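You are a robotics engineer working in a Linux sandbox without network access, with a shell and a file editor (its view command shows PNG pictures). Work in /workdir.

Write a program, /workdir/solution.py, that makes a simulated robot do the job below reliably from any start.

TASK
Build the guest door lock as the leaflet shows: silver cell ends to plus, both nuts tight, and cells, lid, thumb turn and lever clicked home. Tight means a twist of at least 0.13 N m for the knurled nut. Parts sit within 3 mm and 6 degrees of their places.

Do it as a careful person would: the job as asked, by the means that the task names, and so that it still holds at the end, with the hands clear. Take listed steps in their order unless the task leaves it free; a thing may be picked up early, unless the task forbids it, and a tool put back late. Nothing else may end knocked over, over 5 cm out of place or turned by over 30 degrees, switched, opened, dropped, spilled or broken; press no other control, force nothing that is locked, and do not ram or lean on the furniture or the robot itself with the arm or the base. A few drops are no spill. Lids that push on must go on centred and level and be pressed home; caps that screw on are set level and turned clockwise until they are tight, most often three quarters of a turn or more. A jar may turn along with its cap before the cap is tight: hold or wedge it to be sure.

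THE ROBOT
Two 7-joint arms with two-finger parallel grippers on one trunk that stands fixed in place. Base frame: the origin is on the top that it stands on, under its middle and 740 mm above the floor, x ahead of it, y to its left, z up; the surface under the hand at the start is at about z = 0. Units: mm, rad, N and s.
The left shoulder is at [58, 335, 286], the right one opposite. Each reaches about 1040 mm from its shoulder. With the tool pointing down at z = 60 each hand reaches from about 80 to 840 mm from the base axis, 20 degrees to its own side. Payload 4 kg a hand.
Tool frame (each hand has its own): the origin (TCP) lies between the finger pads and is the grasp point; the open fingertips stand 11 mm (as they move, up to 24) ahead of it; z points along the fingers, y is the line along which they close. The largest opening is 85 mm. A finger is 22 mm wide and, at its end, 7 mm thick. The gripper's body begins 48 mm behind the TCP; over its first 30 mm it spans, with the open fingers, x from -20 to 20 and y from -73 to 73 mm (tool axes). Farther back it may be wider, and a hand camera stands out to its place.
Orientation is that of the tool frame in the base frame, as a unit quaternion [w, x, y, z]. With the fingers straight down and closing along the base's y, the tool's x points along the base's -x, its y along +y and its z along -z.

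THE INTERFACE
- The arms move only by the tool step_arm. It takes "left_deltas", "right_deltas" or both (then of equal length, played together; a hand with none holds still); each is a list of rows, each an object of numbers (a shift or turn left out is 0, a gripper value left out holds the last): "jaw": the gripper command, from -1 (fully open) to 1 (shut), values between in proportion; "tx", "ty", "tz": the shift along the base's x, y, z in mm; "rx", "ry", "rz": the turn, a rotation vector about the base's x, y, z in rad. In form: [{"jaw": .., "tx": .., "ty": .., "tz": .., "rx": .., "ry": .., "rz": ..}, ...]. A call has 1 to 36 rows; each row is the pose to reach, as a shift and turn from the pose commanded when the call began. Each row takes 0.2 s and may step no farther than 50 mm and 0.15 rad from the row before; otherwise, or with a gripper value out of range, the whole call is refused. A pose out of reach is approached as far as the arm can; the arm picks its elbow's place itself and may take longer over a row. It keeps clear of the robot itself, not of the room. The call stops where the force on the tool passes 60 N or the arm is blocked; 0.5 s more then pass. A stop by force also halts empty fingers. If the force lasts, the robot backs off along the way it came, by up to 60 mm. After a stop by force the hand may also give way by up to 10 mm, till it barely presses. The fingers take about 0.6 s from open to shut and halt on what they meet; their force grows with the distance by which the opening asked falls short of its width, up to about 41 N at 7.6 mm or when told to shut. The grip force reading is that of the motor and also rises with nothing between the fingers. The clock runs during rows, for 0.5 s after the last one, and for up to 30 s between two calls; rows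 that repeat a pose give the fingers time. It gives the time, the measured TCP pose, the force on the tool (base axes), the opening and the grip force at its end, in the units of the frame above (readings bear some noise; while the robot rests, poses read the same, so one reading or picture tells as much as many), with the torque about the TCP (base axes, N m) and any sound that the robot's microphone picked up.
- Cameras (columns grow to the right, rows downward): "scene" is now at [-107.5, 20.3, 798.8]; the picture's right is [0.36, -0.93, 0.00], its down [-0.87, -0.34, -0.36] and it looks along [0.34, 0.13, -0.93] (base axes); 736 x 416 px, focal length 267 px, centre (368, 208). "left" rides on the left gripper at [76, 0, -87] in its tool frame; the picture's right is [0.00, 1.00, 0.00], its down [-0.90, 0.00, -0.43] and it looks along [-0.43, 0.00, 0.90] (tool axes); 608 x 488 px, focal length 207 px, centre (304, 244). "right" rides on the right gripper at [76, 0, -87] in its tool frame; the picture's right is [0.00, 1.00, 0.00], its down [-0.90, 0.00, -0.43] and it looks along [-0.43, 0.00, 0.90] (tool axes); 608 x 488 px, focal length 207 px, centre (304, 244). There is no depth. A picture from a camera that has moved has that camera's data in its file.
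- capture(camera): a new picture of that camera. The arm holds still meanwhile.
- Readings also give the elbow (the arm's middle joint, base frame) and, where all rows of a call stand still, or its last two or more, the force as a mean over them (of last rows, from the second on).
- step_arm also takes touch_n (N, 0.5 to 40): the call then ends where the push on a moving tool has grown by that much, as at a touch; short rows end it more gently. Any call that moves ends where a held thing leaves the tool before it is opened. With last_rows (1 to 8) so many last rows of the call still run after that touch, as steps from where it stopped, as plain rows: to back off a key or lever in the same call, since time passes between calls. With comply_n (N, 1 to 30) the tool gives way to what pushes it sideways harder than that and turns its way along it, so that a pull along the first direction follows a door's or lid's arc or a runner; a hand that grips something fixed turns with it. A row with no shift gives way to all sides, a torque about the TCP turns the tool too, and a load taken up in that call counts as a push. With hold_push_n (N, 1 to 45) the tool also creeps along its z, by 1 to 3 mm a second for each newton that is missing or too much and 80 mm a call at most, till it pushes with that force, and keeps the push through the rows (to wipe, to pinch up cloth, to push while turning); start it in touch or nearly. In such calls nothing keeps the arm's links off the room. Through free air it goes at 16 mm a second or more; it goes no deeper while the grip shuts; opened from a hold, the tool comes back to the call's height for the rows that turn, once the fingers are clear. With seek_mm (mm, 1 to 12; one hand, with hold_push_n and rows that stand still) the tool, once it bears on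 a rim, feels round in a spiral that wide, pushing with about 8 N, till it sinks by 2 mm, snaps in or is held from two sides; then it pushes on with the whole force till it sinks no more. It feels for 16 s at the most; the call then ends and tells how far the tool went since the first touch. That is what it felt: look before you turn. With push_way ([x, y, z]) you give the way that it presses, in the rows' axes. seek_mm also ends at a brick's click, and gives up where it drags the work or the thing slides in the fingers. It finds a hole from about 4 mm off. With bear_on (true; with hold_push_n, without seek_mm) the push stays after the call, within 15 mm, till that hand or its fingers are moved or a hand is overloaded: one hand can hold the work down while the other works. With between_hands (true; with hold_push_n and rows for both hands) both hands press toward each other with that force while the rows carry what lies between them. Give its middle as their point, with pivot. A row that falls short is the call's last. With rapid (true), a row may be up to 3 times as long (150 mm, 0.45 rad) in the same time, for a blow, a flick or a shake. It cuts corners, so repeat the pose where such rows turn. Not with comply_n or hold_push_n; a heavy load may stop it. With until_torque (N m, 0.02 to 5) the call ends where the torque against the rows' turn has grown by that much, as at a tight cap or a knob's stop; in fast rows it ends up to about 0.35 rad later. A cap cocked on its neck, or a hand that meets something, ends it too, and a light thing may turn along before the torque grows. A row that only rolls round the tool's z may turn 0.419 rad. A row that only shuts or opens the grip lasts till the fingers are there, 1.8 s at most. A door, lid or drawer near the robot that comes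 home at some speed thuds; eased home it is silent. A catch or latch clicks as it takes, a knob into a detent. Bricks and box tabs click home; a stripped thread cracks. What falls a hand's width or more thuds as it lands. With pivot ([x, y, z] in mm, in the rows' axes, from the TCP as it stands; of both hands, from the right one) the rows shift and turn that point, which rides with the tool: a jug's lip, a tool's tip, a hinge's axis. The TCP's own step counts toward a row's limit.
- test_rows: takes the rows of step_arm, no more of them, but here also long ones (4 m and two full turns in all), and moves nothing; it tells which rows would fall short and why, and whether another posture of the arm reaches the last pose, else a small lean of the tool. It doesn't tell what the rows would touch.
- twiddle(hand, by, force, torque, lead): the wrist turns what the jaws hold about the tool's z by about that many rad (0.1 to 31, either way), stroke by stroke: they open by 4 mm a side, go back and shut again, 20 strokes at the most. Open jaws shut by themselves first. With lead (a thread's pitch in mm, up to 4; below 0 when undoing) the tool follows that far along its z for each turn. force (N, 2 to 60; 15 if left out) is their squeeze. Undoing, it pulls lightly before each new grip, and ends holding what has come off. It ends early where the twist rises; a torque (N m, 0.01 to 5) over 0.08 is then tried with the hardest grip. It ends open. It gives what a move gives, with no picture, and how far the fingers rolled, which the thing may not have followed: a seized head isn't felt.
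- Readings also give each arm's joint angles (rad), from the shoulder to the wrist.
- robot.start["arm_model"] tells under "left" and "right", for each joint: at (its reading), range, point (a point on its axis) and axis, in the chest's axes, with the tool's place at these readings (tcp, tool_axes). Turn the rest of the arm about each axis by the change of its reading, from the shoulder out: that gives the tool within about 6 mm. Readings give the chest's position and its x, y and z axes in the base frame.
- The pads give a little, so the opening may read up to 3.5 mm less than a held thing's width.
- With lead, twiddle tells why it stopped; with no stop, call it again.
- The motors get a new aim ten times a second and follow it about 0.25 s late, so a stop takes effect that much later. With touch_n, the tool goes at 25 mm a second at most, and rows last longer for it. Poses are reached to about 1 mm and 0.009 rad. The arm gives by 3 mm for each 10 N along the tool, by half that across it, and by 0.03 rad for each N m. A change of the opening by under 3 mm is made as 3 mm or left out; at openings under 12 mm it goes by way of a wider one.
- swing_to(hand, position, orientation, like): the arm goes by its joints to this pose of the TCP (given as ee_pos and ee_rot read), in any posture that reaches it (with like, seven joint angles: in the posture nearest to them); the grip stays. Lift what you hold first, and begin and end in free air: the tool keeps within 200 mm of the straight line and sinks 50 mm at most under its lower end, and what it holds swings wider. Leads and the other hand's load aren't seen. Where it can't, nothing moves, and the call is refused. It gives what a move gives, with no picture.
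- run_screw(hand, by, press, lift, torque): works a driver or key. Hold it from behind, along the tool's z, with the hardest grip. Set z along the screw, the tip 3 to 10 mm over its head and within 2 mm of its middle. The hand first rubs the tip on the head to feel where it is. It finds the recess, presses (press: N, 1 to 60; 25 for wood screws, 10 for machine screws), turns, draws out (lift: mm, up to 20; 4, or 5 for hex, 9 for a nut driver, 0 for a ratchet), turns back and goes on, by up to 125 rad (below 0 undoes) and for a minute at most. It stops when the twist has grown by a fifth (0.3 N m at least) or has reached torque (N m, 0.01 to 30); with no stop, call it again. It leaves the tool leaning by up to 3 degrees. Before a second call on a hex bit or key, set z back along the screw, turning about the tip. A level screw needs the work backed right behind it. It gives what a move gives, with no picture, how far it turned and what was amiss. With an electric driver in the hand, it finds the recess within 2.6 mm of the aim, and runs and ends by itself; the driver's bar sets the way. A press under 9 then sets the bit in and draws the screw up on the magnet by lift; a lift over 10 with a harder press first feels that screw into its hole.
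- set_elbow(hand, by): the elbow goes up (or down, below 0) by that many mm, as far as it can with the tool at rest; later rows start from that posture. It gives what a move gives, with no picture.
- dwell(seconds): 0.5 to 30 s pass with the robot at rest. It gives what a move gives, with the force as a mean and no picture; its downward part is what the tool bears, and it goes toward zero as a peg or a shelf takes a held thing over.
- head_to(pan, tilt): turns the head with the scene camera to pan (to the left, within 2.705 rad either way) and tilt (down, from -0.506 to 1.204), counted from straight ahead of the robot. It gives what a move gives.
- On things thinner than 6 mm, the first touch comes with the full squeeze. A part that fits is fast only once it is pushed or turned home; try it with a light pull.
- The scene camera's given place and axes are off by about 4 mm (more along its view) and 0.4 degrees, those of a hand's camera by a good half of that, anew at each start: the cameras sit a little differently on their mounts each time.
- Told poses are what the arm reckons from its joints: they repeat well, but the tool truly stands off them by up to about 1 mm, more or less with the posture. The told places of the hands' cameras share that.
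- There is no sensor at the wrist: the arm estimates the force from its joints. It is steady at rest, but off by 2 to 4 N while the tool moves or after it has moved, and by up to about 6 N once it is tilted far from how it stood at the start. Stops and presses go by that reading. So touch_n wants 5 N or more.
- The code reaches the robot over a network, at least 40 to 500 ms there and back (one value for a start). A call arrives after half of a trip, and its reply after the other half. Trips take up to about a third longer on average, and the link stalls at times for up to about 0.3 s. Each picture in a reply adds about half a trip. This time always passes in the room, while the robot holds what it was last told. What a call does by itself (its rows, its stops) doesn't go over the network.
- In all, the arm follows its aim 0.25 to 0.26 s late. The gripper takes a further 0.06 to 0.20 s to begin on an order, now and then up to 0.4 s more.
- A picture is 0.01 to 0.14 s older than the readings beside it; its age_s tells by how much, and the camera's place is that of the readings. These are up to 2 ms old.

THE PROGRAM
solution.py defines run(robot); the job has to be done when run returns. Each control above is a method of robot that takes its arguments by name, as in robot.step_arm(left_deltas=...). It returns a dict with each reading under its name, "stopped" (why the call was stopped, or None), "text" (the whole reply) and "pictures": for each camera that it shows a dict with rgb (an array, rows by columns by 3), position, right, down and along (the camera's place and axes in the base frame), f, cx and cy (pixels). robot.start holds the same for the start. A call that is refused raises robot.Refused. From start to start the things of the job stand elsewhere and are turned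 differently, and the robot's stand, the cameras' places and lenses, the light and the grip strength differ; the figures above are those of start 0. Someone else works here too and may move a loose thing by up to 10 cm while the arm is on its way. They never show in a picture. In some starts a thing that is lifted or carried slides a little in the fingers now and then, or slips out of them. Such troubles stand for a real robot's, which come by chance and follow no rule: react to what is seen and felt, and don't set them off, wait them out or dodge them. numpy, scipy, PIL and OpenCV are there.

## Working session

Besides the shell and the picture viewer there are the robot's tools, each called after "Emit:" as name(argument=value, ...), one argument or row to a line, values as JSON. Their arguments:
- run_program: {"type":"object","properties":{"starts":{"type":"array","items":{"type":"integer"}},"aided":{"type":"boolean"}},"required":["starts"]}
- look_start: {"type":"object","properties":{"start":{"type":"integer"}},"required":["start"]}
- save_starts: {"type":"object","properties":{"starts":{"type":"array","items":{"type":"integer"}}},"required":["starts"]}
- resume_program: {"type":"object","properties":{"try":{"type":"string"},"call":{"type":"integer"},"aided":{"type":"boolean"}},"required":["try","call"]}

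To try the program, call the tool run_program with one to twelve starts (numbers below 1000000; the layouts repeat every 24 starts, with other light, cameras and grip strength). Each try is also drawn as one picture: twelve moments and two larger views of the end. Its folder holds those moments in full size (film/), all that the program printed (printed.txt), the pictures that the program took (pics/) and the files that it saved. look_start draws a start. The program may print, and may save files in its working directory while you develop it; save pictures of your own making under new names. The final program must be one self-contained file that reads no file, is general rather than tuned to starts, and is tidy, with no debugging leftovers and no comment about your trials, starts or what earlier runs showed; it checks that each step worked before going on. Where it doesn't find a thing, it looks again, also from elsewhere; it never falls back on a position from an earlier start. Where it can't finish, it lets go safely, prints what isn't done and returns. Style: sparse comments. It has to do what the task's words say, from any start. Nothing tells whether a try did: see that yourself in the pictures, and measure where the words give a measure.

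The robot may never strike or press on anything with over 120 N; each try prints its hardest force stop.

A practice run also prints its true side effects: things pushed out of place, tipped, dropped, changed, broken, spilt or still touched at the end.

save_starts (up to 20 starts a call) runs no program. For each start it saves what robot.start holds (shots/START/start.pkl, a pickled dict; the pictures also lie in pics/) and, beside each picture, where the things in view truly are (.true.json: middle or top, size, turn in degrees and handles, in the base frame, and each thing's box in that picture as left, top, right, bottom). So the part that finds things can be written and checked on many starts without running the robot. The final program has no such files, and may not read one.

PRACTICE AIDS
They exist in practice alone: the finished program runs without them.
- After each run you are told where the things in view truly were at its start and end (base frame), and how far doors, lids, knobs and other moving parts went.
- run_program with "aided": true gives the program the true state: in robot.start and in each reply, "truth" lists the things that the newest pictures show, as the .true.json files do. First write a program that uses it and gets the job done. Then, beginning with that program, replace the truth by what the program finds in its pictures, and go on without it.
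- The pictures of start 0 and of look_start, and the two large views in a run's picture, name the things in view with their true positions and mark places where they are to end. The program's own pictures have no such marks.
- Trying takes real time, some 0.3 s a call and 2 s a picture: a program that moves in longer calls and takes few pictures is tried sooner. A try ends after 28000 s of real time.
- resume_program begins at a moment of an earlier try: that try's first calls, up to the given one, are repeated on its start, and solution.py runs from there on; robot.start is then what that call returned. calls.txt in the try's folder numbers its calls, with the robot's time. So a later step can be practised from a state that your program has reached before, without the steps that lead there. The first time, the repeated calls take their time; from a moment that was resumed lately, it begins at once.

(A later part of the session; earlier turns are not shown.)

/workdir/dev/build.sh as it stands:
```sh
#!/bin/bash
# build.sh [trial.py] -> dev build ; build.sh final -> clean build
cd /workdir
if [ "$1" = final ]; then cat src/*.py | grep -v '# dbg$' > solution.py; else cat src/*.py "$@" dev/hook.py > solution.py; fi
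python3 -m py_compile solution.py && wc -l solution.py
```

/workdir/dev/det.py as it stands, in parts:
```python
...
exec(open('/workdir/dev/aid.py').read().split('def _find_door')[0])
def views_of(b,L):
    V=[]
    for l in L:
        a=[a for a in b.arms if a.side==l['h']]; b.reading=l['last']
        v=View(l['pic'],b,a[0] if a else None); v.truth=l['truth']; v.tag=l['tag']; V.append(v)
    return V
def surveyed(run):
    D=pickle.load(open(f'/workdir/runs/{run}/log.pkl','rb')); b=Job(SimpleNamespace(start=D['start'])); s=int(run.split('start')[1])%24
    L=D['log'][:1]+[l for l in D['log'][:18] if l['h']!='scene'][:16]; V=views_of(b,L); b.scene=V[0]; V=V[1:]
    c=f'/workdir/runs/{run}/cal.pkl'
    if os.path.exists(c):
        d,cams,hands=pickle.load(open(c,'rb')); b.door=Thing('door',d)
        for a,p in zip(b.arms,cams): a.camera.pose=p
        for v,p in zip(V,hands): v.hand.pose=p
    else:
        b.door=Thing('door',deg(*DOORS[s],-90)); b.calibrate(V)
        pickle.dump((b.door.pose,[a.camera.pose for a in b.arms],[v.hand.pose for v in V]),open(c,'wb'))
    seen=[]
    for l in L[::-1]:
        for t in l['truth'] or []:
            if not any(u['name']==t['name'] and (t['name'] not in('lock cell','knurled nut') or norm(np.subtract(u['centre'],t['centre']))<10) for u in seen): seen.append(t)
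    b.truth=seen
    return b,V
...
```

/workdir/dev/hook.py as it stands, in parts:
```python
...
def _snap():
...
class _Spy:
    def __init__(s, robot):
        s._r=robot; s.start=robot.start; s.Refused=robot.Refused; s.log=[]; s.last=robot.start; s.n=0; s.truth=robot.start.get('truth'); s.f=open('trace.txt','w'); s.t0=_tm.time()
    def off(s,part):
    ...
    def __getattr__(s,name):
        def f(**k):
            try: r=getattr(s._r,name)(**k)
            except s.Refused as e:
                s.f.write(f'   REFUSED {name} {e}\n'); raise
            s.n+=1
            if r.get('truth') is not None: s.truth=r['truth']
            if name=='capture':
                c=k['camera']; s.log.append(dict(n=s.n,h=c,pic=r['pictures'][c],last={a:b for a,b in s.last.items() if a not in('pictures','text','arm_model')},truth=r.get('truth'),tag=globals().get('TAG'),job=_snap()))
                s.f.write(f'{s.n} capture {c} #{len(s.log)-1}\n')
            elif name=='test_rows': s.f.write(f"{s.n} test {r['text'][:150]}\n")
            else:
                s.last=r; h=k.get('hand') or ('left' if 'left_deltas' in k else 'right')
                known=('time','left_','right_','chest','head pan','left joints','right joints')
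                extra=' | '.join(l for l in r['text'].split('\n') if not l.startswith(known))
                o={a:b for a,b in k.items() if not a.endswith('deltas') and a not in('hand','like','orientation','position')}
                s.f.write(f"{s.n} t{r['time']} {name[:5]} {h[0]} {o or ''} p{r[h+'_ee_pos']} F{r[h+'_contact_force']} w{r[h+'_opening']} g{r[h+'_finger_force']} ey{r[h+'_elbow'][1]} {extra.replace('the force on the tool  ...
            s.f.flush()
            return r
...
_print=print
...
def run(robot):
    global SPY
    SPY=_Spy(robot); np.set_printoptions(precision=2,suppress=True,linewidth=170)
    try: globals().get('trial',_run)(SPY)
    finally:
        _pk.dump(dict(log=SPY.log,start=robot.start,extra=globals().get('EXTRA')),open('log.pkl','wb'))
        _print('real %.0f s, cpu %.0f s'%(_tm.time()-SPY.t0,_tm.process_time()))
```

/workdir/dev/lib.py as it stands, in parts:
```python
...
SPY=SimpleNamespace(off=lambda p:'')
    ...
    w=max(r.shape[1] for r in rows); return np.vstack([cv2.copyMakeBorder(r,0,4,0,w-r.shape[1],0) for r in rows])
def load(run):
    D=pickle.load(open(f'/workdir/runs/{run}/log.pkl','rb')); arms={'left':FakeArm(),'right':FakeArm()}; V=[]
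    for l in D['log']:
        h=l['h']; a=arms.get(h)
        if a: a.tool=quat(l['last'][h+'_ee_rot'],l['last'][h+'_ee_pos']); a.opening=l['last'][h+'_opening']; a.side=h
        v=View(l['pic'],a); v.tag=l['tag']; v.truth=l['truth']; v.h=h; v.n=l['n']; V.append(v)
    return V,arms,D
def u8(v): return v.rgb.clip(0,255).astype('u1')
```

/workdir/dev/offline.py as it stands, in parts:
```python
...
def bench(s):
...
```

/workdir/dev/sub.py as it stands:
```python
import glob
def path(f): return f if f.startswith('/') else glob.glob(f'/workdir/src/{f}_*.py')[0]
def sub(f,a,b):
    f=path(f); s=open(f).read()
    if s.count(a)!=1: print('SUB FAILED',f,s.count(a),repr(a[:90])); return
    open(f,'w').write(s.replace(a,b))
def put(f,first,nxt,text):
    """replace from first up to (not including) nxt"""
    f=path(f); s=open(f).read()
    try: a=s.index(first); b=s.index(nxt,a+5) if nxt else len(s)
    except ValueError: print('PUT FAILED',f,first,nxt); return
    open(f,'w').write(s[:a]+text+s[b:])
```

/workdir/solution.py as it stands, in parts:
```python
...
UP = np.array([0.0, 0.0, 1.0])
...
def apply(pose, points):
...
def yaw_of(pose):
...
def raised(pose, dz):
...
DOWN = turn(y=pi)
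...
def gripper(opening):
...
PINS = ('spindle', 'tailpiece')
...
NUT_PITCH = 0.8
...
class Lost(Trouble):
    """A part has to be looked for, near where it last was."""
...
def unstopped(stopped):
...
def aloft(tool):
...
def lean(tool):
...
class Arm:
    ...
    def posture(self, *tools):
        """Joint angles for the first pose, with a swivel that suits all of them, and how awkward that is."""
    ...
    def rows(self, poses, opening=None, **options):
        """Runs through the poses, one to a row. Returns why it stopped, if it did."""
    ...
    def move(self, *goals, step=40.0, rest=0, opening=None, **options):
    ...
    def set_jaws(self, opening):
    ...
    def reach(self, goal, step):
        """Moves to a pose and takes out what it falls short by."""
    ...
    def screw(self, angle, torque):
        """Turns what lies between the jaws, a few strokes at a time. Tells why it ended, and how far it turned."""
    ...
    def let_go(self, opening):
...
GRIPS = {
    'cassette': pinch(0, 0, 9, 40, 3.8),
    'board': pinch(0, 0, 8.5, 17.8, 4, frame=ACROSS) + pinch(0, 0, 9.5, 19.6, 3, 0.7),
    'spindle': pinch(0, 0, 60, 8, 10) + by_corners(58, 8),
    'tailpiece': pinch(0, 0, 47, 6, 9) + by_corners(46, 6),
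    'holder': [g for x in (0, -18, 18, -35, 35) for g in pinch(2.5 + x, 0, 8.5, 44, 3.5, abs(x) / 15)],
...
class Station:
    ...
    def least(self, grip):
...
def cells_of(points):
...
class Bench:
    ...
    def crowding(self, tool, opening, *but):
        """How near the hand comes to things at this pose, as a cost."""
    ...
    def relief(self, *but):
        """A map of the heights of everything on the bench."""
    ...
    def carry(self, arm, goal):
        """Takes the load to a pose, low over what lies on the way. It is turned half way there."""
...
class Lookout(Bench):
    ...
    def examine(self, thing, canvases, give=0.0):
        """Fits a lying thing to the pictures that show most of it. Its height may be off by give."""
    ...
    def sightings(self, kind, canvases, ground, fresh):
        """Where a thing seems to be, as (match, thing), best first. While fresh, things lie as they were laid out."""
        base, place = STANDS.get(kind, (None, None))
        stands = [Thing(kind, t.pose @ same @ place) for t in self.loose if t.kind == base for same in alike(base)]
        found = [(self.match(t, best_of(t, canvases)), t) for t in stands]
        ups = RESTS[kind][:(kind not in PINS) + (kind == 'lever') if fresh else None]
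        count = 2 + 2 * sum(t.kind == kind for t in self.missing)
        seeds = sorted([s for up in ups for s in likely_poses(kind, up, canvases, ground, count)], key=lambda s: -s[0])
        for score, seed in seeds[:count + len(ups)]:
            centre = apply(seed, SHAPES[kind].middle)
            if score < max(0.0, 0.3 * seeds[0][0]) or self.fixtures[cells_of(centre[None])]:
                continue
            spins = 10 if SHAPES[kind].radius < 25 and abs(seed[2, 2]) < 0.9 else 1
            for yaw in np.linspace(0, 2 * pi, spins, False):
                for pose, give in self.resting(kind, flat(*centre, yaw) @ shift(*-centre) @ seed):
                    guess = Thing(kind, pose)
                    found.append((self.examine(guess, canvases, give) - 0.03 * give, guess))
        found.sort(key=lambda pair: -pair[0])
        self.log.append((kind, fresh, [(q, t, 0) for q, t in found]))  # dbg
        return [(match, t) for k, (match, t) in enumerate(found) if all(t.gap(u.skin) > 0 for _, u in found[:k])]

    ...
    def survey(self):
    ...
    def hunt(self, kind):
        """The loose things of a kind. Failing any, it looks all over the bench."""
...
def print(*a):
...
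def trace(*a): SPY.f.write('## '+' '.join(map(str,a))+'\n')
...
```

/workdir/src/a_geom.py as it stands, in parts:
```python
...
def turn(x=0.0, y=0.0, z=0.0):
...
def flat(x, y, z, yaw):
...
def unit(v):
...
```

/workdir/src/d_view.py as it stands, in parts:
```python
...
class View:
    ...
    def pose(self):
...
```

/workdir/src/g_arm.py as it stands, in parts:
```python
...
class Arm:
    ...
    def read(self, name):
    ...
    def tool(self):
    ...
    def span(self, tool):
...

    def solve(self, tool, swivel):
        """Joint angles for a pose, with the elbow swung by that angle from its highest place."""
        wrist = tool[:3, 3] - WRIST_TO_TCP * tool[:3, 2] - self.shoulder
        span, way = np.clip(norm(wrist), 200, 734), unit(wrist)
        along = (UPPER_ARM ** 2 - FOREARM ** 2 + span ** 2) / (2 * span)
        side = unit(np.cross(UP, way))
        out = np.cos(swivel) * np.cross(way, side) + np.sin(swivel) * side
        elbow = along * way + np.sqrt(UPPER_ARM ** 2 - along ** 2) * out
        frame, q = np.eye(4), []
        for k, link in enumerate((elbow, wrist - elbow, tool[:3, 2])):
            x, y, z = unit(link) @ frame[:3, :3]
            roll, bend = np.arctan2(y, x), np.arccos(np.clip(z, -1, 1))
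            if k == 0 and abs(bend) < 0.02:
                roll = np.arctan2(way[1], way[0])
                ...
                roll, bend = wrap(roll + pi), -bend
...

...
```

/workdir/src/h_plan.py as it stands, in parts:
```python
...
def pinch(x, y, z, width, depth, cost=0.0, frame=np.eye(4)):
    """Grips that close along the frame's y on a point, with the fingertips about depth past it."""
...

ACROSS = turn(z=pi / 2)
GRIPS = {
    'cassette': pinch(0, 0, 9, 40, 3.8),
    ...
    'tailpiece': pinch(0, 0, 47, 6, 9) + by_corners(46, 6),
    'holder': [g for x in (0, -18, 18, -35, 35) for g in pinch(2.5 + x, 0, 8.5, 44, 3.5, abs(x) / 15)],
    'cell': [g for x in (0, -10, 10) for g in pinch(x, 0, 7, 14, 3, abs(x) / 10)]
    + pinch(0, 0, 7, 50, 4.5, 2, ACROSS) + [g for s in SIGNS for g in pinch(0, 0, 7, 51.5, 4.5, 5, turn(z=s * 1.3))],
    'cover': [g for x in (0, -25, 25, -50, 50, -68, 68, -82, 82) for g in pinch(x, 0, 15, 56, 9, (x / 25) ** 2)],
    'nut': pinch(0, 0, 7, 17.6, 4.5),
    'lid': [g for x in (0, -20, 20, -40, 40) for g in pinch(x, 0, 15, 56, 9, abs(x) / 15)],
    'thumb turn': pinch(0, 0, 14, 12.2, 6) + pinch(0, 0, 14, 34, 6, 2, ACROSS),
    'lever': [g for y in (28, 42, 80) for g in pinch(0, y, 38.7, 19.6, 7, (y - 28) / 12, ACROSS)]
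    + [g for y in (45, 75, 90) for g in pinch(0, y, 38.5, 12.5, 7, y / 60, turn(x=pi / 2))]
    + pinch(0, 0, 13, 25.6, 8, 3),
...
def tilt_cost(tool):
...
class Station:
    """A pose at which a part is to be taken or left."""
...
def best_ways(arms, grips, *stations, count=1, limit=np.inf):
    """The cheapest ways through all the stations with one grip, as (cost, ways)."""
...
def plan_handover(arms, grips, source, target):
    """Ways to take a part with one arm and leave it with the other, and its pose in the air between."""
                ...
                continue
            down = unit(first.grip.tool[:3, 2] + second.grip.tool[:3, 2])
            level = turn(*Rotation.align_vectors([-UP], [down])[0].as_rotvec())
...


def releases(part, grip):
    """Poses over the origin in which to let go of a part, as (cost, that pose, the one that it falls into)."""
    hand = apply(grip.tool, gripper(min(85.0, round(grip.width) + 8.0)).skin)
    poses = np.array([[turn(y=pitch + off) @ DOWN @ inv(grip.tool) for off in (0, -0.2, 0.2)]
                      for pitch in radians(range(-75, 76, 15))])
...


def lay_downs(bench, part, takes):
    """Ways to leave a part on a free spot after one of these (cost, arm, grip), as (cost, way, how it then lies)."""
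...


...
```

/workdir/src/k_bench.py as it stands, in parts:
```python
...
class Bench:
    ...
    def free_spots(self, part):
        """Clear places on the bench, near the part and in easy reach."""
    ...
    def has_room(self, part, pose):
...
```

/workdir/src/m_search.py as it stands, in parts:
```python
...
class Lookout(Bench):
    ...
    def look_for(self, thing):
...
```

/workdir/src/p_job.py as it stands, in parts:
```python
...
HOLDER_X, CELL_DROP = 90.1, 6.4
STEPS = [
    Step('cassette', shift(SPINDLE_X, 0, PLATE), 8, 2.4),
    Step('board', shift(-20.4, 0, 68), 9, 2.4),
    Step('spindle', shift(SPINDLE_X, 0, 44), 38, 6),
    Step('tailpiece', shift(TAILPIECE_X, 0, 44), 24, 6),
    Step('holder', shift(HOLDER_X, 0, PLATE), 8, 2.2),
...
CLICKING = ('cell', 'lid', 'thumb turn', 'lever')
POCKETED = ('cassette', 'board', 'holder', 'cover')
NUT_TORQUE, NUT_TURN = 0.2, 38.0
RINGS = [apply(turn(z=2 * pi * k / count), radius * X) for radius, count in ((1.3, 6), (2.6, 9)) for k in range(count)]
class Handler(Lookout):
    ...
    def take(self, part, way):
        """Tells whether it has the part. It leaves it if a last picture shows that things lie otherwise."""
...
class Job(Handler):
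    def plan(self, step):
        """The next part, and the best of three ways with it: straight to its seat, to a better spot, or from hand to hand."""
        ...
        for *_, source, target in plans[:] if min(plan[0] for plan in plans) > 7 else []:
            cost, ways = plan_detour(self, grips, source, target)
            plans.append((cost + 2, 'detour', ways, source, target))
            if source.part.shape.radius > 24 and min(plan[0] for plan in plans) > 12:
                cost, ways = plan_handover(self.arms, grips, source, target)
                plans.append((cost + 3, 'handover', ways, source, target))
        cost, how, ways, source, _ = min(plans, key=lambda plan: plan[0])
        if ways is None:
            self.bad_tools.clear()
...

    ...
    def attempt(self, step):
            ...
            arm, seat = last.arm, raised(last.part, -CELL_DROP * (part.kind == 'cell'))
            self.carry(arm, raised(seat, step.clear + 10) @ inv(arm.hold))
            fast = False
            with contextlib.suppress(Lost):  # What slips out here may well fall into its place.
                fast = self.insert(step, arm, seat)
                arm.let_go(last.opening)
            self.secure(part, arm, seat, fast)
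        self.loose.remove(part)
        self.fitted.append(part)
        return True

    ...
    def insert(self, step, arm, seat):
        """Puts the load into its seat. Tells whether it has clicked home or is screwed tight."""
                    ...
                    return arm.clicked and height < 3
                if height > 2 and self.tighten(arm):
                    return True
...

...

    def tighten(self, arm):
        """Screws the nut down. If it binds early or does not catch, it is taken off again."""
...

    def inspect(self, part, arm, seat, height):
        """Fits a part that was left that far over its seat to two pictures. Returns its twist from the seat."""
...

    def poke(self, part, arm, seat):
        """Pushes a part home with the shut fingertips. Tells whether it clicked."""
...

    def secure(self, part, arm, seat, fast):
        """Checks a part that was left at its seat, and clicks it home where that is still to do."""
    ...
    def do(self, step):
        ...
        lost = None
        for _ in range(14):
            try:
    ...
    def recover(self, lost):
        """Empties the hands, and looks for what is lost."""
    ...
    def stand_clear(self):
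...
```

```bash
cd /workdir/dev; cat > e2.py <<'EOF'
from sub import *
sub('h','''ACROSS = turn(z=pi / 2)
''','''ACROSS, FLATWISE = turn(z=pi / 2), turn(x=pi / 2)
''')
sub('h',"y / 60, turn(x=pi / 2))]","y / 60, FLATWISE)]")
sub('h',"pinch(2.5 + x, 0, 8.5, 44, 3.5, abs(x) / 15)],","pinch(2.5 + x, 0, 8.5, 44, 3.5, abs(x) / 15)]\n    + [g for x in (-30, 35) for g in pinch(x, 0, 5.7, 11.4, 2, 2, FLATWISE)],")
sub('h',"pinch(x, 0, 15, 56, 9, (x / 25) ** 2)],","pinch(x, 0, 15, 56, 9, (x / 25) ** 2)]\n    + [g for x in (-45, 45) for g in pinch(x, 0, 13, 26, 2, 2, FLATWISE)],")
sub('h',"pinch(x, 0, 15, 56, 9, abs(x) / 15)],","pinch(x, 0, 15, 56, 9, abs(x) / 15)]\n    + [g for x in (-40, 40) for g in pinch(x, 0, 13, 26, 2, 2, FLATWISE)],")
sub('h',"down = unit(first.grip.tool[:3, 2] + second.grip.tool[:3, 2])","down = unit((first.grip.tool + second.grip.tool)[:3, 2] - 0.01 * first.grip.tool[:3, 0])")
sub('p','''            cost, ways = plan_detour(self, grips, source, target)
            plans.append((cost + 2, 'detour', ways, source, target))
            if source.part.shape.radius > 24 and min(plan[0] for plan in plans) > 12:
                cost, ways = plan_handover(self.arms, grips, source, target)
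                plans.append((cost + 3, 'handover', ways, source, target))
''','''            if source.part.shape.radius > 24:
                cost, ways = plan_handover(self.arms, grips, source, target)
                plans.append((cost + 3, 'handover', ways, source, target))
            cost, ways = plan_detour(self, grips, source, target, min(plan[0] for plan in plans) - 2)
            plans.append((cost + 2, 'detour', ways, source, target))
''')
put('h','def lay_downs',None,'''def lay_downs(bench, part, takes, limit=np.inf):
    """Ways to leave a part on a free spot after one of these (cost, arm, grip), as (cost, way, how it then lies)."""
    groups, found, spots = {}, [], bench.free_spots(part)
    for before, arm, grip in takes:
        for cost, held, rest in releases(part, grip):
            entry = before + cost + tilt_cost(held @ grip.tool), before + cost, arm, grip, held, rest
            groups.setdefault((arm, round(rest[2, 2])), []).append(entry)
    entries = [entry for group in groups.values() for entry in sorted(group, key=lambda entry: entry[0])[:4]]
    for bound, cost, arm, grip, held, rest in sorted(entries, key=lambda entry: entry[0]):
        for (x, y), yaw in itertools.product(spots, np.arange(8) * pi / 4) if bound < limit else []:
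            place = flat(x, y, 0, yaw)
            if arm.reaches(place @ held @ grip.tool) and bench.has_room(part, place @ rest):
                for way in Station(bench, part, place @ held, (8,), 1.35, either_way=False).ways(arm, grip):
                    found.append((cost + way.cost, way, place @ rest))
                    limit = min(limit, cost + way.cost + 6)
    return sorted(found, key=lambda entry: entry[0])


def plan_detour(bench, grips, source, target, limit):
    """Ways to lay a part down elsewhere, or another way up, so that it is easier to fit from there."""
    part, arms, takes = source.part, bench.arms, {}
    turned = lambda grip: tuple(grip.tool[:3, :3].round(1).flat)
    for key, group in itertools.groupby(sorted(grips, key=turned), turned):
        group = list(group)
        for arm in arms:
            takes.update({(arm, id(way.grip)): (cost, way) for cost, (way,) in best_ways([arm], group, source, limit=limit)})
    best = limit, None
    for cost, way, rest in lay_downs(bench, part, [(cost, way.arm, way.grip) for cost, way in takes.values()], limit)[:40]:
        if cost < best[0]:
            onward = best_ways(arms, grips, Station(bench, part, rest, (14,)), target, limit=min(12, best[0] - cost))
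            # Short of a straight way on, a place that both arms reach is best.
            farthest = max(norm(rest[:2, 3] - arm.shoulder[:2]) for arm in arms)
            cost += onward[0][0] if onward else 8 + farthest / 100 + 4 * (abs(rest[2, 2] - part.pose[2, 2]) < 0.2)
            best = min(best, (cost, (takes[way.arm, id(way.grip)][1], rest, way)), key=lambda pair: pair[0])
    return best
''')
sub('g','''    def solve(self, tool, swivel):''','''    def reaches(self, tool):
        return 250 < self.span(tool) < 724

    def solve(self, tool, swivel):''')
sub('p',"cost, how, ways, source, _ = min(plans, key=lambda plan: plan[0])\n        if ways is None:","cost, how, ways, source, _ = min(plans, key=lambda plan: (plan[2] is None, plan[0]))\n        if ways is None:")
EOF
python3 e2.py; export OMP_NUM_THREADS=1 OPENBLAS_NUM_THREADS=1; python3 -m cProfile -o /tmp/prof plans.py 017_start50 2>&1 | cut -c1-170; python3 -c "
import pstats; pstats.Stats('/tmp/prof').sort_stats('cumtime').print_stats(28)" | cut -c1-150 | tail -32
```

```text
lever None
plan lever handover right 7.9 lean 0.30 0.26 26.5 [ 143.32 -562.27   28.15] [ 318.37 -248.57  142.19] 
    2.7s 12.5 19.6 [-4. 74. 38.] [ 0. 30. 32.]
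lever [-1.   -0.03 -0.  ]
plan lever handover right 6.6 lean 0.03 0.26 26.5 [ 102.17 -588.31   28.04] [ 318.37 -248.57  142.19] 
    1.9s 12.5 19.6 [ 7. 90. 38.] [ 0. 30. 32.]
lever [-0. -0. -1.]
plan lever detour right 38.5 lean 0.52 0.52 39.6 [  80.16 -601.66   45.63] [271.88   3.53  41.1 ] 
    7.2s 25.6 25.6 [ 4.  0. 20.] [ 4.  0. 20.]
    up now [-1.   -0.03  0.  ] drop 0.5 tips 0.52
plan lever handover right 5.9 lean 0.03 0.26 26.5 [184.96 -37.32  28.04] [ 318.37 -248.57  142.19] 
    2.2s 12.5 19.6 [ 7. 90. 38.] [ 0. 30. 32.]
lever [ 0.   -0.32  1.  ]
plan lever direct left 1.1 lean 0.04 0.26 33.6 [351.27 233.66  49.84] [ 318.37 -248.57  142.19] 
    0.2s 19.6 19.6 [ 0. 30. 32.] [ 0. 30. 32.]
nut [-0. -0. -1.]
plan nut detour right 37.6 lean 0.52 0.52 31.6 [ 592.88 -574.45   28.26] [192.5  -11.34  28.83] 
    4.3s 17.6 17.6 [4. 0. 6.] [4. 0. 6.]
    up now [-1.  0.  0.] drop 1.1 tips 0.52
plan nut detour left 9.7 lean 0.52 0.52 31.6 [192.5  -32.94  28.09] [202.52 -17.48  28.83] 
    9.8s 17.6 17.6 [ 2. -0.  1.] [ 2. -0.  1.]
    up now [ 0. -0.  1.] drop 3.0 tips 0.52
plan nut direct right 0.5 lean 0.00 0.00 31.6 [193.1  -26.9   27.05] [ 295.05 -365.6   113.62] 
    0.3s 17.6 17.6 [0. 0. 2.] [0. 0. 2.]
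nut [1. 0. 0.]
plan nut detour left 9.7 lean 0.52 0.52 31.6 [188.77 -33.32  28.09] [202.52 -17.48  28.83] 
    10.5s 17.6 17.6 [ 2. -0.  1.] [ 2. -0.  1.]
    up now [ 0. -0.  1.] drop 3.0 tips 0.52
plan nut direct right 0.5 lean 0.00 0.00 31.6 [193.1  -26.9   27.05] [ 295.05 -365.6   113.62] 
    0.4s 17.6 17.6 [0. 0. 2.] [0. 0. 2.]
thumb turn [-0. -0. -1.]
plan thumb turn detour right 41.3 lean 0.26 0.52 48 [ 436.76 -750.24   26.91] [199.12  65.88  27.57] 
    4.0s 34 34 [-0. -1. 18.] [-0. -1. 18.]
    up now [-0.    0.93 -0.36] drop 1.5 tips 0.42
plan thumb turn detour right 17.3 lean 0.62 0.79 48 [187.64  77.36  28.09] [284.01 167.5   27.3 ] 
    7.3s 34 34 [0. 2. 6.] [0. 2. 6.]
    up now [0. 0. 1.] drop 0.5 tips 0.52
plan thumb turn direct left 0.8 lean 0.00 0.00 26.2 [301.3  167.5   32.64] [ 294.96 -292.6   119.2 ] 
    0.2s 12.2 12.2 [0. 0. 8.] [0. 0. 8.]
thumb turn [ 0.    1.   -0.38]
plan thumb turn detour right 16.6 lean 0.89 0.52 48 [242.44 181.12  24.49] [292.7  -27.7   29.91] 
    8.2s 34 34 [0. 2. 5.] [0. 2. 5.]
    up now [0. 0. 1.] drop 0.5 tips 0.52
plan thumb turn direct left 0.8 lean 0.00 0.00 26.2 [283.35 -18.35  32.64] [ 294.96 -292.6   119.2 ] 
    0.2s 12.2 12.2 [0. 0. 8.] [0. 0. 8.]
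thumb turn [1. 0. 0.]
plan thumb turn detour left 8.9 lean 0.00 0.52 26.2 [278.72 -23.39  35.64] [286.28 -13.72  37.36] 
    8.7s 12.2 12.2 [-6.  0. 18.] [-6.  0. 18.]
    up now [0. 0. 1.] drop 0.5 tips 1.05
plan thumb turn direct left 0.8 lean 0.00 0.00 26.2 [283.97 -16.03  32.64] [ 294.96 -292.6   119.2 ] 
    0.2s 12.2 12.2 [0. 0. 8.] [0. 0. 8.]
spindle [1. 0. 0.]
plan spindle direct right 10.4 lean 0.79 0.79 22 [ 609.84 -205.01   26.54] [ 294.88 -226.06  112.26] 
    2.5s 8 8 [ 5.  0. 50.] [ 5.  0. 50.]
spindle [0. 0. 1.]
plan spindle direct right 0.3 lean 0.00 0.00 22 [ 627.5 -177.5   74.7] [ 294.91 -248.6   119.27] 
    0.1s 8 8 [ 0.  0. 50.] [ 0.  0. 50.]
tailpiece [1. 0. 0.]
plan tailpiece direct right 10.4 lean 0.79 0.79 20 [ 577.57 -295.75   26.49] [ 294.93 -269.11  100.2 ] 
    3.1s 6 6 [ 6.  0. 38.] [ 6.  0. 38.]
tailpiece [0. 0. 1.]
plan tailpiece direct right 1.2 lean 0.26 0.26 20 [ 595.9  -274.68   62.09] [ 299.   -292.59  106.66] 
    0.6s 6 6 [ 2.  0. 38.] [ 2.  0. 38.]
board [-0. -0. -1.]
plan board handover left 15.3 lean 0.52 0.00 58 [ 463.6  -394.99   27.94] [ 295.   -329.6   100.34] 
    4.0s 44 19.6 [0. 6. 4.] [0. 0. 7.]
cassette [-0. -0. -1.]
plan cassette detour right 41.8 lean 0.79 0.79 54 [169.    87.96  25.  ] [151.69   1.69  30.6 ] 
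    21.7s 40 40 [6. 0. 5.] [6. 0. 5.]
    up now [-1.  0.  0.] drop 0.5 tips 0.00
plan cassette detour right 12.1 lean 0.00 0.79 54 [137.55 -12.45  38.98] [289.03 167.5   34.43] 
    27.1s 40 40 [-4.  0.  9.] [-4.  0.  9.]
    up now [ 0. -0.  1.] drop 0.5 tips 0.79
plan cassette direct left 1.8 lean 0.00 0.00 54 [301.05 167.5   27.98] [ 294.91 -248.6    92.55] 
    1.6s 40 40 [0. 0. 5.] [0. 0. 5.]
cassette [1. 0. 0.]
plan cassette detour right 8.8 lean 0.52 0.26 54 [216.31 177.85  36.44] [312.54 162.5   39.34] 
    33.7s 40 40 [3. 0. 7.] [3. 0. 7.]
    up now [-0.  0.  1.] drop 0.5 tips 0.79
plan cassette direct left 1.8 lean 0.00 0.00 54 [316.05 162.5   27.98] [ 294.91 -248.6    92.55] 
    1.6s 40 40 [0. 0. 5.] [0. 0. 5.]
holder [-0. -0. -1.]
plan holder handover right 13.1 lean 0.00 0.52 58 [173.58 169.75  23.81] [ 295.1  -403.81   93.64] 
    7.8s 44 44 [20.  0. 12.] [-25.   0.  10.]
holder [0. 1. 0.]
plan holder handover left 13.9 lean 0.79 0.00 25.4 [189.14 196.02  38.01] [ 295.14 -442.6    91.78] 
    5.9s 11.4 44 [34. -1.  6.] [3. 0. 5.]
holder [-0. -1. -0.]
plan holder handover right 13.7 lean 0.26 0.52 25.4 [185.5  186.29  43.88] [ 295.12 -420.81   93.64] 
    8.7s 11.4 44 [34.  2.  6.] [-8.  0. 10.]
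cover [-0. -0. -1.]
plan cover handover right 7.6 lean 0.00 0.26 70 [ 343.17 -663.1    21.86] [ 294.92 -259.09   86.06] 
    2.4s 56 56 [29.  0. 24.] [-23.   0.   6.]
cover [0. 1. 0.]
plan cover handover right 8.0 lean 0.00 0.00 40 [ 351.79 -649.62   50.05] [ 294.92 -261.9    86.43] 
    3.4s 26 56 [45. -2. 13.] [-25.   0.   6.]
cover [-0. -1. -0.]
plan cover handover right 8.0 lean 0.00 0.00 40 [ 351.83 -649.65   50.05] [ 294.92 -261.9    86.43] 
    3.4s 26 56 [45.  2. 13.] [-25.   0.   6.]
lid [-0. -0. -1.]
plan lid detour right 29.5 lean 0.79 1.31 70 [ 198.98 -875.2    23.63] [ 186.93 -877.5    75.35] 
    3.0s 56 56 [-11.   0.  16.] [-11.   0.  16.]
    up now [ 0. -0.  1.] drop 17.5 tips 1.05
plan lid direct right 0.8 lean 0.00 0.00 70 [ 197.5  -877.5    25.86] [ 295.14 -442.     86.43] 
    0.2s 56 56 [0. 0. 6.] [0. 0. 6.]
lid [0. 1. 0.]
plan lid handover right 10.1 lean 0.26 0.52 40 [ 222.2  -839.04   49.1 ] [ 295.14 -436.57   84.98] 
    2.1s 26 56 [39. -2. 13.] [4. 0. 7.]
lid [-0. -1. -0.]
plan lid handover right 10.6 lean 0.26 0.52 40 [ 222.2  -839.04   49.1 ] [ 295.14 -436.57   84.98] 
    3.2s 26 56 [39.  2. 13.] [4. 0. 7.]

   ncalls  tottime  percall  cumtime  percall filename:lineno(function)
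    541/1    0.004    0.000  206.820  206.820 {built-in method builtins.exec}
        1    0.001    0.001  206.820  206.820 plans.py:1(<module>)
       25    0.013    0.001  205.328    8.213 plans.py:6(tryplan)
       37    0.007    0.000  204.217    5.519 /workdir/src/p_job.py:125(plan)
     5166    0.890    0.000  165.953    0.032 /workdir/src/h_plan.py:93(best_ways)
173850/92198    0.113    0.000  154.224    0.002 {built-in method builtins.all}
    70404    0.422    0.000  153.701    0.002 /workdir/src/h_plan.py:69(ways)
       26    0.112    0.004  141.735    5.451 /workdir/src/h_plan.py:169(plan_detour)
   104979    0.053    0.000  138.693    0.001 /workdir/src/h_plan.py:101(<genexpr>)
    28262    0.157    0.000   83.835    0.003 /workdir/src/h_plan.py:84(room)
    77993    0.723    0.000   77.660    0.001 /workdir/src/g_arm.py:147(posture)
    49337    0.042    0.000   73.955    0.001 /workdir/src/h_plan.py:86(<lambda>)
    49337    1.977    0.000   73.913    0.001 /workdir/src/k_bench.py:46(crowding)
   604235   16.908    0.000   69.172    0.000 /workdir/src/b_shape.py:144(gap)
   293733    0.272    0.000   64.156    0.000 /workdir/src/g_arm.py:153(<genexpr>)
   218297    9.994    0.000   56.234    0.000 /workdir/src/g_arm.py:118(solve)
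       19    0.127    0.007   53.230    2.802 /workdir/src/h_plan.py:111(plan_handover)
2247592/2236046    0.914    0.000   37.309    0.000 {built-in method builtins.min}
  3493545   36.219    0.000   36.219    0.000 {method 'reduce' of 'numpy.ufunc' objects}
    39874    0.033    0.000   30.919    0.001 /workdir/src/h_plan.py:90(<genexpr>)
    52153    7.623    0.000   26.046    0.000 /workdir/src/b_shape.py:108(distance)
  1289474    0.694    0.000   25.673    0.000 {built-in method builtins.sum}
  3211272    0.558    0.000   24.961    0.000 /workdir/src/h_plan.py:96(<genexpr>)
  1974280    1.168    0.000   24.403    0.000 /workdir/src/h_plan.py:66(least)
       26    0.063    0.002   20.968    0.806 /workdir/src/h_plan.py:151(lay_downs)
   604235    0.257    0.000   19.533    0.000 {method 'all' of 'numpy.ndarray' objects}
   172150    1.240    0.000   19.415    0.000 /workdir/src/g_arm.py:138(allows)
```

```bash
cd /workdir/dev; cat > e3.py <<'EOF'
from sub import *
sub('h',"for off in (0, -0.2, 0.2)]","for off in (0, -0.27, 0.27)]")
sub('m',"found.append((self.examine(guess, canvases, give) - 0.03 * give, guess))","found.append((self.examine(guess, canvases, give) - 0.03 * give - doubt, guess))")
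sub('m',"""            spins = 10 if""","""            doubt = 0.08 * (not fresh and seed[2, :3] @ ups[0] < 0.9)
            spins = 10 if""")
sub('p','''            self.carry(arm, raised(seat, step.clear + 10) @ inv(arm.hold))
            fast = False
            with contextlib.suppress(Lost):  # What slips out here may well fall into its place.
                fast = self.insert(step, arm, seat)
                arm.let_go(last.opening)
''','''            try:
                self.carry(arm, raised(seat, step.clear + 10) @ inv(arm.hold))
                fast = self.insert(step, arm, seat)
                arm.let_go(last.opening)
            except Lost:
                fast = False  # What slips out over its seat may well fall into it.
                if norm((part.pose - seat)[:2, 3]) > 30:
                    raise
''')
sub('p',"if height > 2 and self.tighten(arm):","if height > 2 and self.tighten(arm.load, arm, seat, height):")
put('p','    def tighten','    def inspect','''    def tighten(self, nut, arm, seat, height):
        """Screws down a nut that sits that far over its seat. If it binds early or does not catch, it is taken off."""
        tool = flat(*seat[:3, 3] + (height + NUT_GRIP) * UP, yaw_of(arm.tool @ DOWN)) @ DOWN
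        regrip = not arm.load or lean(arm.tool) > 0.04 or norm((tool - arm.tool)[:3, 3]) > 3.5
        arm.load = None
        if regrip:
            arm.set_jaws(30)
            unstopped(arm.move(raised(tool, arm.tool[2, 3] - tool[2, 3]), rest=2))
            arm.reach(tool, 6)
        stopped, turned = arm.screw(60, NUT_TORQUE)
        trace('  nut', regrip, stopped, turned)  # dbg
        if 'torque asked for' in stopped and turned / (2 * pi) * NUT_PITCH > height - 2.5:
            return True
        if arm.opening > 10:
            arm.screw(-60, 3 * NUT_TORQUE)
        if not 10 < arm.opening < 21:
            arm.let_go(30)
            raise Lost(nut, 'the nut did not go on')
        arm.load, arm.hold = nut, inv(tool) @ raised(seat, height)
        return False

''')
sub('p',"NUT_TORQUE, NUT_TURN = 0.2, 38.0","NUT_TORQUE, NUT_GRIP = 0.2, 27.0")
put('p','    def secure','    def do(','''    def secure(self, part, arm, seat):
        """Checks a part that was left at its seat, and clicks or screws it home where that is still to do."""
        off = self.inspect(part, arm, seat, {'cell': CELL_DROP, 'lever': 3, 'nut': 5}.get(part.kind, 0))
        if part.kind not in (*CLICKING, 'nut'):
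            return norm(off[:2]) < 2.8 and off[2] < 2.6 and norm(off[3:]) < radians(5.5)
        if norm(off[:2]) > 3.5 or norm(off[3:]) > 0.15:
            return False
        if part.kind in CLICKING:
            return self.poke(part, arm, seat)
        if self.tighten(part, arm, seat, np.clip(off[2], 0, 5.5)):
            arm.let_go(30)
        return not arm.load

''')
sub('p','''            self.secure(part, arm, seat, fast)
        self.loose.remove(part)
''','''            if not (fast or self.secure(part, arm, seat)):
                raise Lost(part, 'it does not sit right')
        part.pose = seat
        self.loose.remove(part)
''')
EOF
python3 e3.py
cat > t4.py <<'EOF'

def upset(job, kind, rng):
    part=job.hunt(kind)[0]
    angle=rng.choice([0.8,1.5,2.15,2.15]) if kind not in PINS+('cell','lever') else rng.choice([0.3,1.2])
    over=rng.random()<0.25
    for _ in range(3):
        source=Station(job,part,part.pose,(14,7))
        want=max(0,angle-1.35)
        G=[g for g in GRIPS[kind] if g.cost<3.1 and source.least(g)<99 and source.least(g)>7*(want-0.1)**2*(want>0.1)-1e-6]
        ways=best_ways(job.arms,G,source,count=30) or best_ways(job.arms,GRIPS[kind],source,count=30)
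        opts=[]
        spots=job.free_spots(part)
        for c,(w,) in ways[:12]:
            for _ in range(40):
                xy=apply(job.door.pose,(rng.uniform(-150,150),rng.uniform(-90,90),0))[:2] if over else spots[rng.integers(6)]
                sg=rng.choice([-1,1]); 
                for ph in np.linspace(-1.35,1.35,19):
                    held=turn(y=ph)@DOWN@inv(w.grip.tool)
                    rot=np.arccos(np.clip(held[2,:3]@w.part[2,:3],-1,1))
                    opts.append((abs(rot-angle)+0.01*rng.random()+0.01*c,w,xy,ph,rng.uniform(-pi,pi)))
        H=job.relief(part); pick=None
        for _,w,xy,ph,yaw in sorted(opts,key=lambda o:o[0])[:1500]:
            tool=flat(*xy,0,yaw)@turn(y=ph)@DOWN
            P=apply(tool,np.vstack([gripper(85.).skin,apply(inv(w.grip.tool),part.shape.skin)]))
            low=apply(tool@inv(w.grip.tool),part.shape.skin)[:,2].min()
            tool=raised(tool,max((maximum_filter(H,5)[cells_of(P)]-P[:,2]).max()+15,-low+rng.uniform(40,90)))
            if tool[2,3]<230 and w.arm.posture(aloft(tool),tool)[1]<4 and job.crowding(tool,85,part)<1: pick=w,tool; break
        if not pick: trace('UPSET none'); return
        w,tool=pick
        if job.take(part,w): break
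    else: return
    job.carry(w.arm,tool)
    w.arm.load=None; w.arm.rows([w.arm.tool]*6,85)
    trace('UPSET',kind,'over' if over else '','rot %.2f'%np.arccos(np.clip(part.pose[2,:3]@w.part[2,:3],-1,1)),part.middle)
    unstopped(w.arm.move(raised(w.arm.tool,40)))
    job.look_for(part)

def trial(robot):
    job = Job(robot); globals()['JOB']=job
    rng=np.random.default_rng(int(robot.start['pictures']['scene']['rgb'].sum()))
    res=[]
    try:
        job.survey()
        steps=[s for k,s in enumerate(STEPS) if k not in (6,7,8,11)]
        chosen=set(rng.permutation(len(steps))[:5])
        Arm.screw=lambda s,a,t:(s.set_jaws(26),('torque asked for',38))[1]
        for k,step in enumerate(steps):
            globals()['TAG']=step.kind
            if k in chosen:
                try: upset(job,step.kind,rng)
                except Trouble as t:
                    trace('UPSET trouble',t)
                    with contextlib.suppress(Trouble): job.recover(getattr(t,'part',None))
            try:
                job.do(step)
                if k in chosen: res.append(step.kind[:5]+'+')
            except Trouble as t:
                trace('FAILED',step.kind,t); res.append(step.kind[:5]+('-' if k in chosen else '!'))
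                with contextlib.suppress(Trouble): job.recover(None)
        print('The lock',*res)
    except Trouble as t: print('Stopped',t)
    finally: job.stand_clear()
EOF
cd /workdir; sed -i 's/for _ in range(14):/for _ in range(ATTEMPTS):/; s/^NUT_TORQUE, NUT_GRIP/ATTEMPTS = 14\nNUT_TORQUE, NUT_GRIP/' src/p_job.py; echo "ATTEMPTS=7" >> dev/t4.py; dev/build.sh dev/t4.py; python3 -m pyflakes solution.py 2>/dev/null | head; cd dev; ./p <<'EOF'
print([g.tool[2,3] for g in GRIPS['nut'] if g.cost==0 and lean(g.tool)<0.01])
EOF
```

```text
2129 solution.py
[np.float64(27.052307692307693), np.float64(27.052307692307693)]
```

```bash
cd /workdir/dev; cat > e4.py <<'EOF'
from sub import *
H='/workdir/dev/hook.py'
sub(H,"s.log=[];","s.k=0; s.lf=open('log.pkl','wb'); _pk.dump(robot.start,s.lf);")
sub(H,"s.log.append(dict(","_pk.dump(dict(")
sub(H,"job=_snap()))","job=_snap()),s.lf); s.lf.flush(); s.k+=1")
sub(H,"#{len(s.log)-1}","#{s.k-1}")
sub(H,"        _pk.dump(dict(log=SPY.log,start=robot.start,extra=globals().get('EXTRA')),open('log.pkl','wb'))\n","")
sub(H,"_print('real %.0f s, cpu %.0f s'%(_tm.time()-SPY.t0,_tm.process_time()))","import resource; _print('real %.0f s, cpu %.0f s, %d MB'%(_tm.time()-SPY.t0,_tm.process_time(),resource.getrusage(0).ru_maxrss/1024))")
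s=open('det.py').read()
s=s.replace("pickle.load(open(f'/workdir/runs/{run}/log.pkl','rb'))","load(run)")
s=s.replace("def views_of","""def load(run):
    f=open(f'/workdir/runs/{run}/log.pkl','rb'); D=pickle.load(f)
    if 'log' in D: return D
    D=dict(start=D,log=[])
    with contextlib.suppress(EOFError):
        while 1: D['log'].append(pickle.load(f))
    return D
def views_of""",1)
open('det.py','w').write(s)
EOF
python3 e4.py; cd /workdir; dev/build.sh dev/t4.py; df -h /workdir | tail -1; du -sh runs
```

```text
2128 solution.py
/dev/vda        252G  5.9G   76G   8% /
4.0G	runs
```

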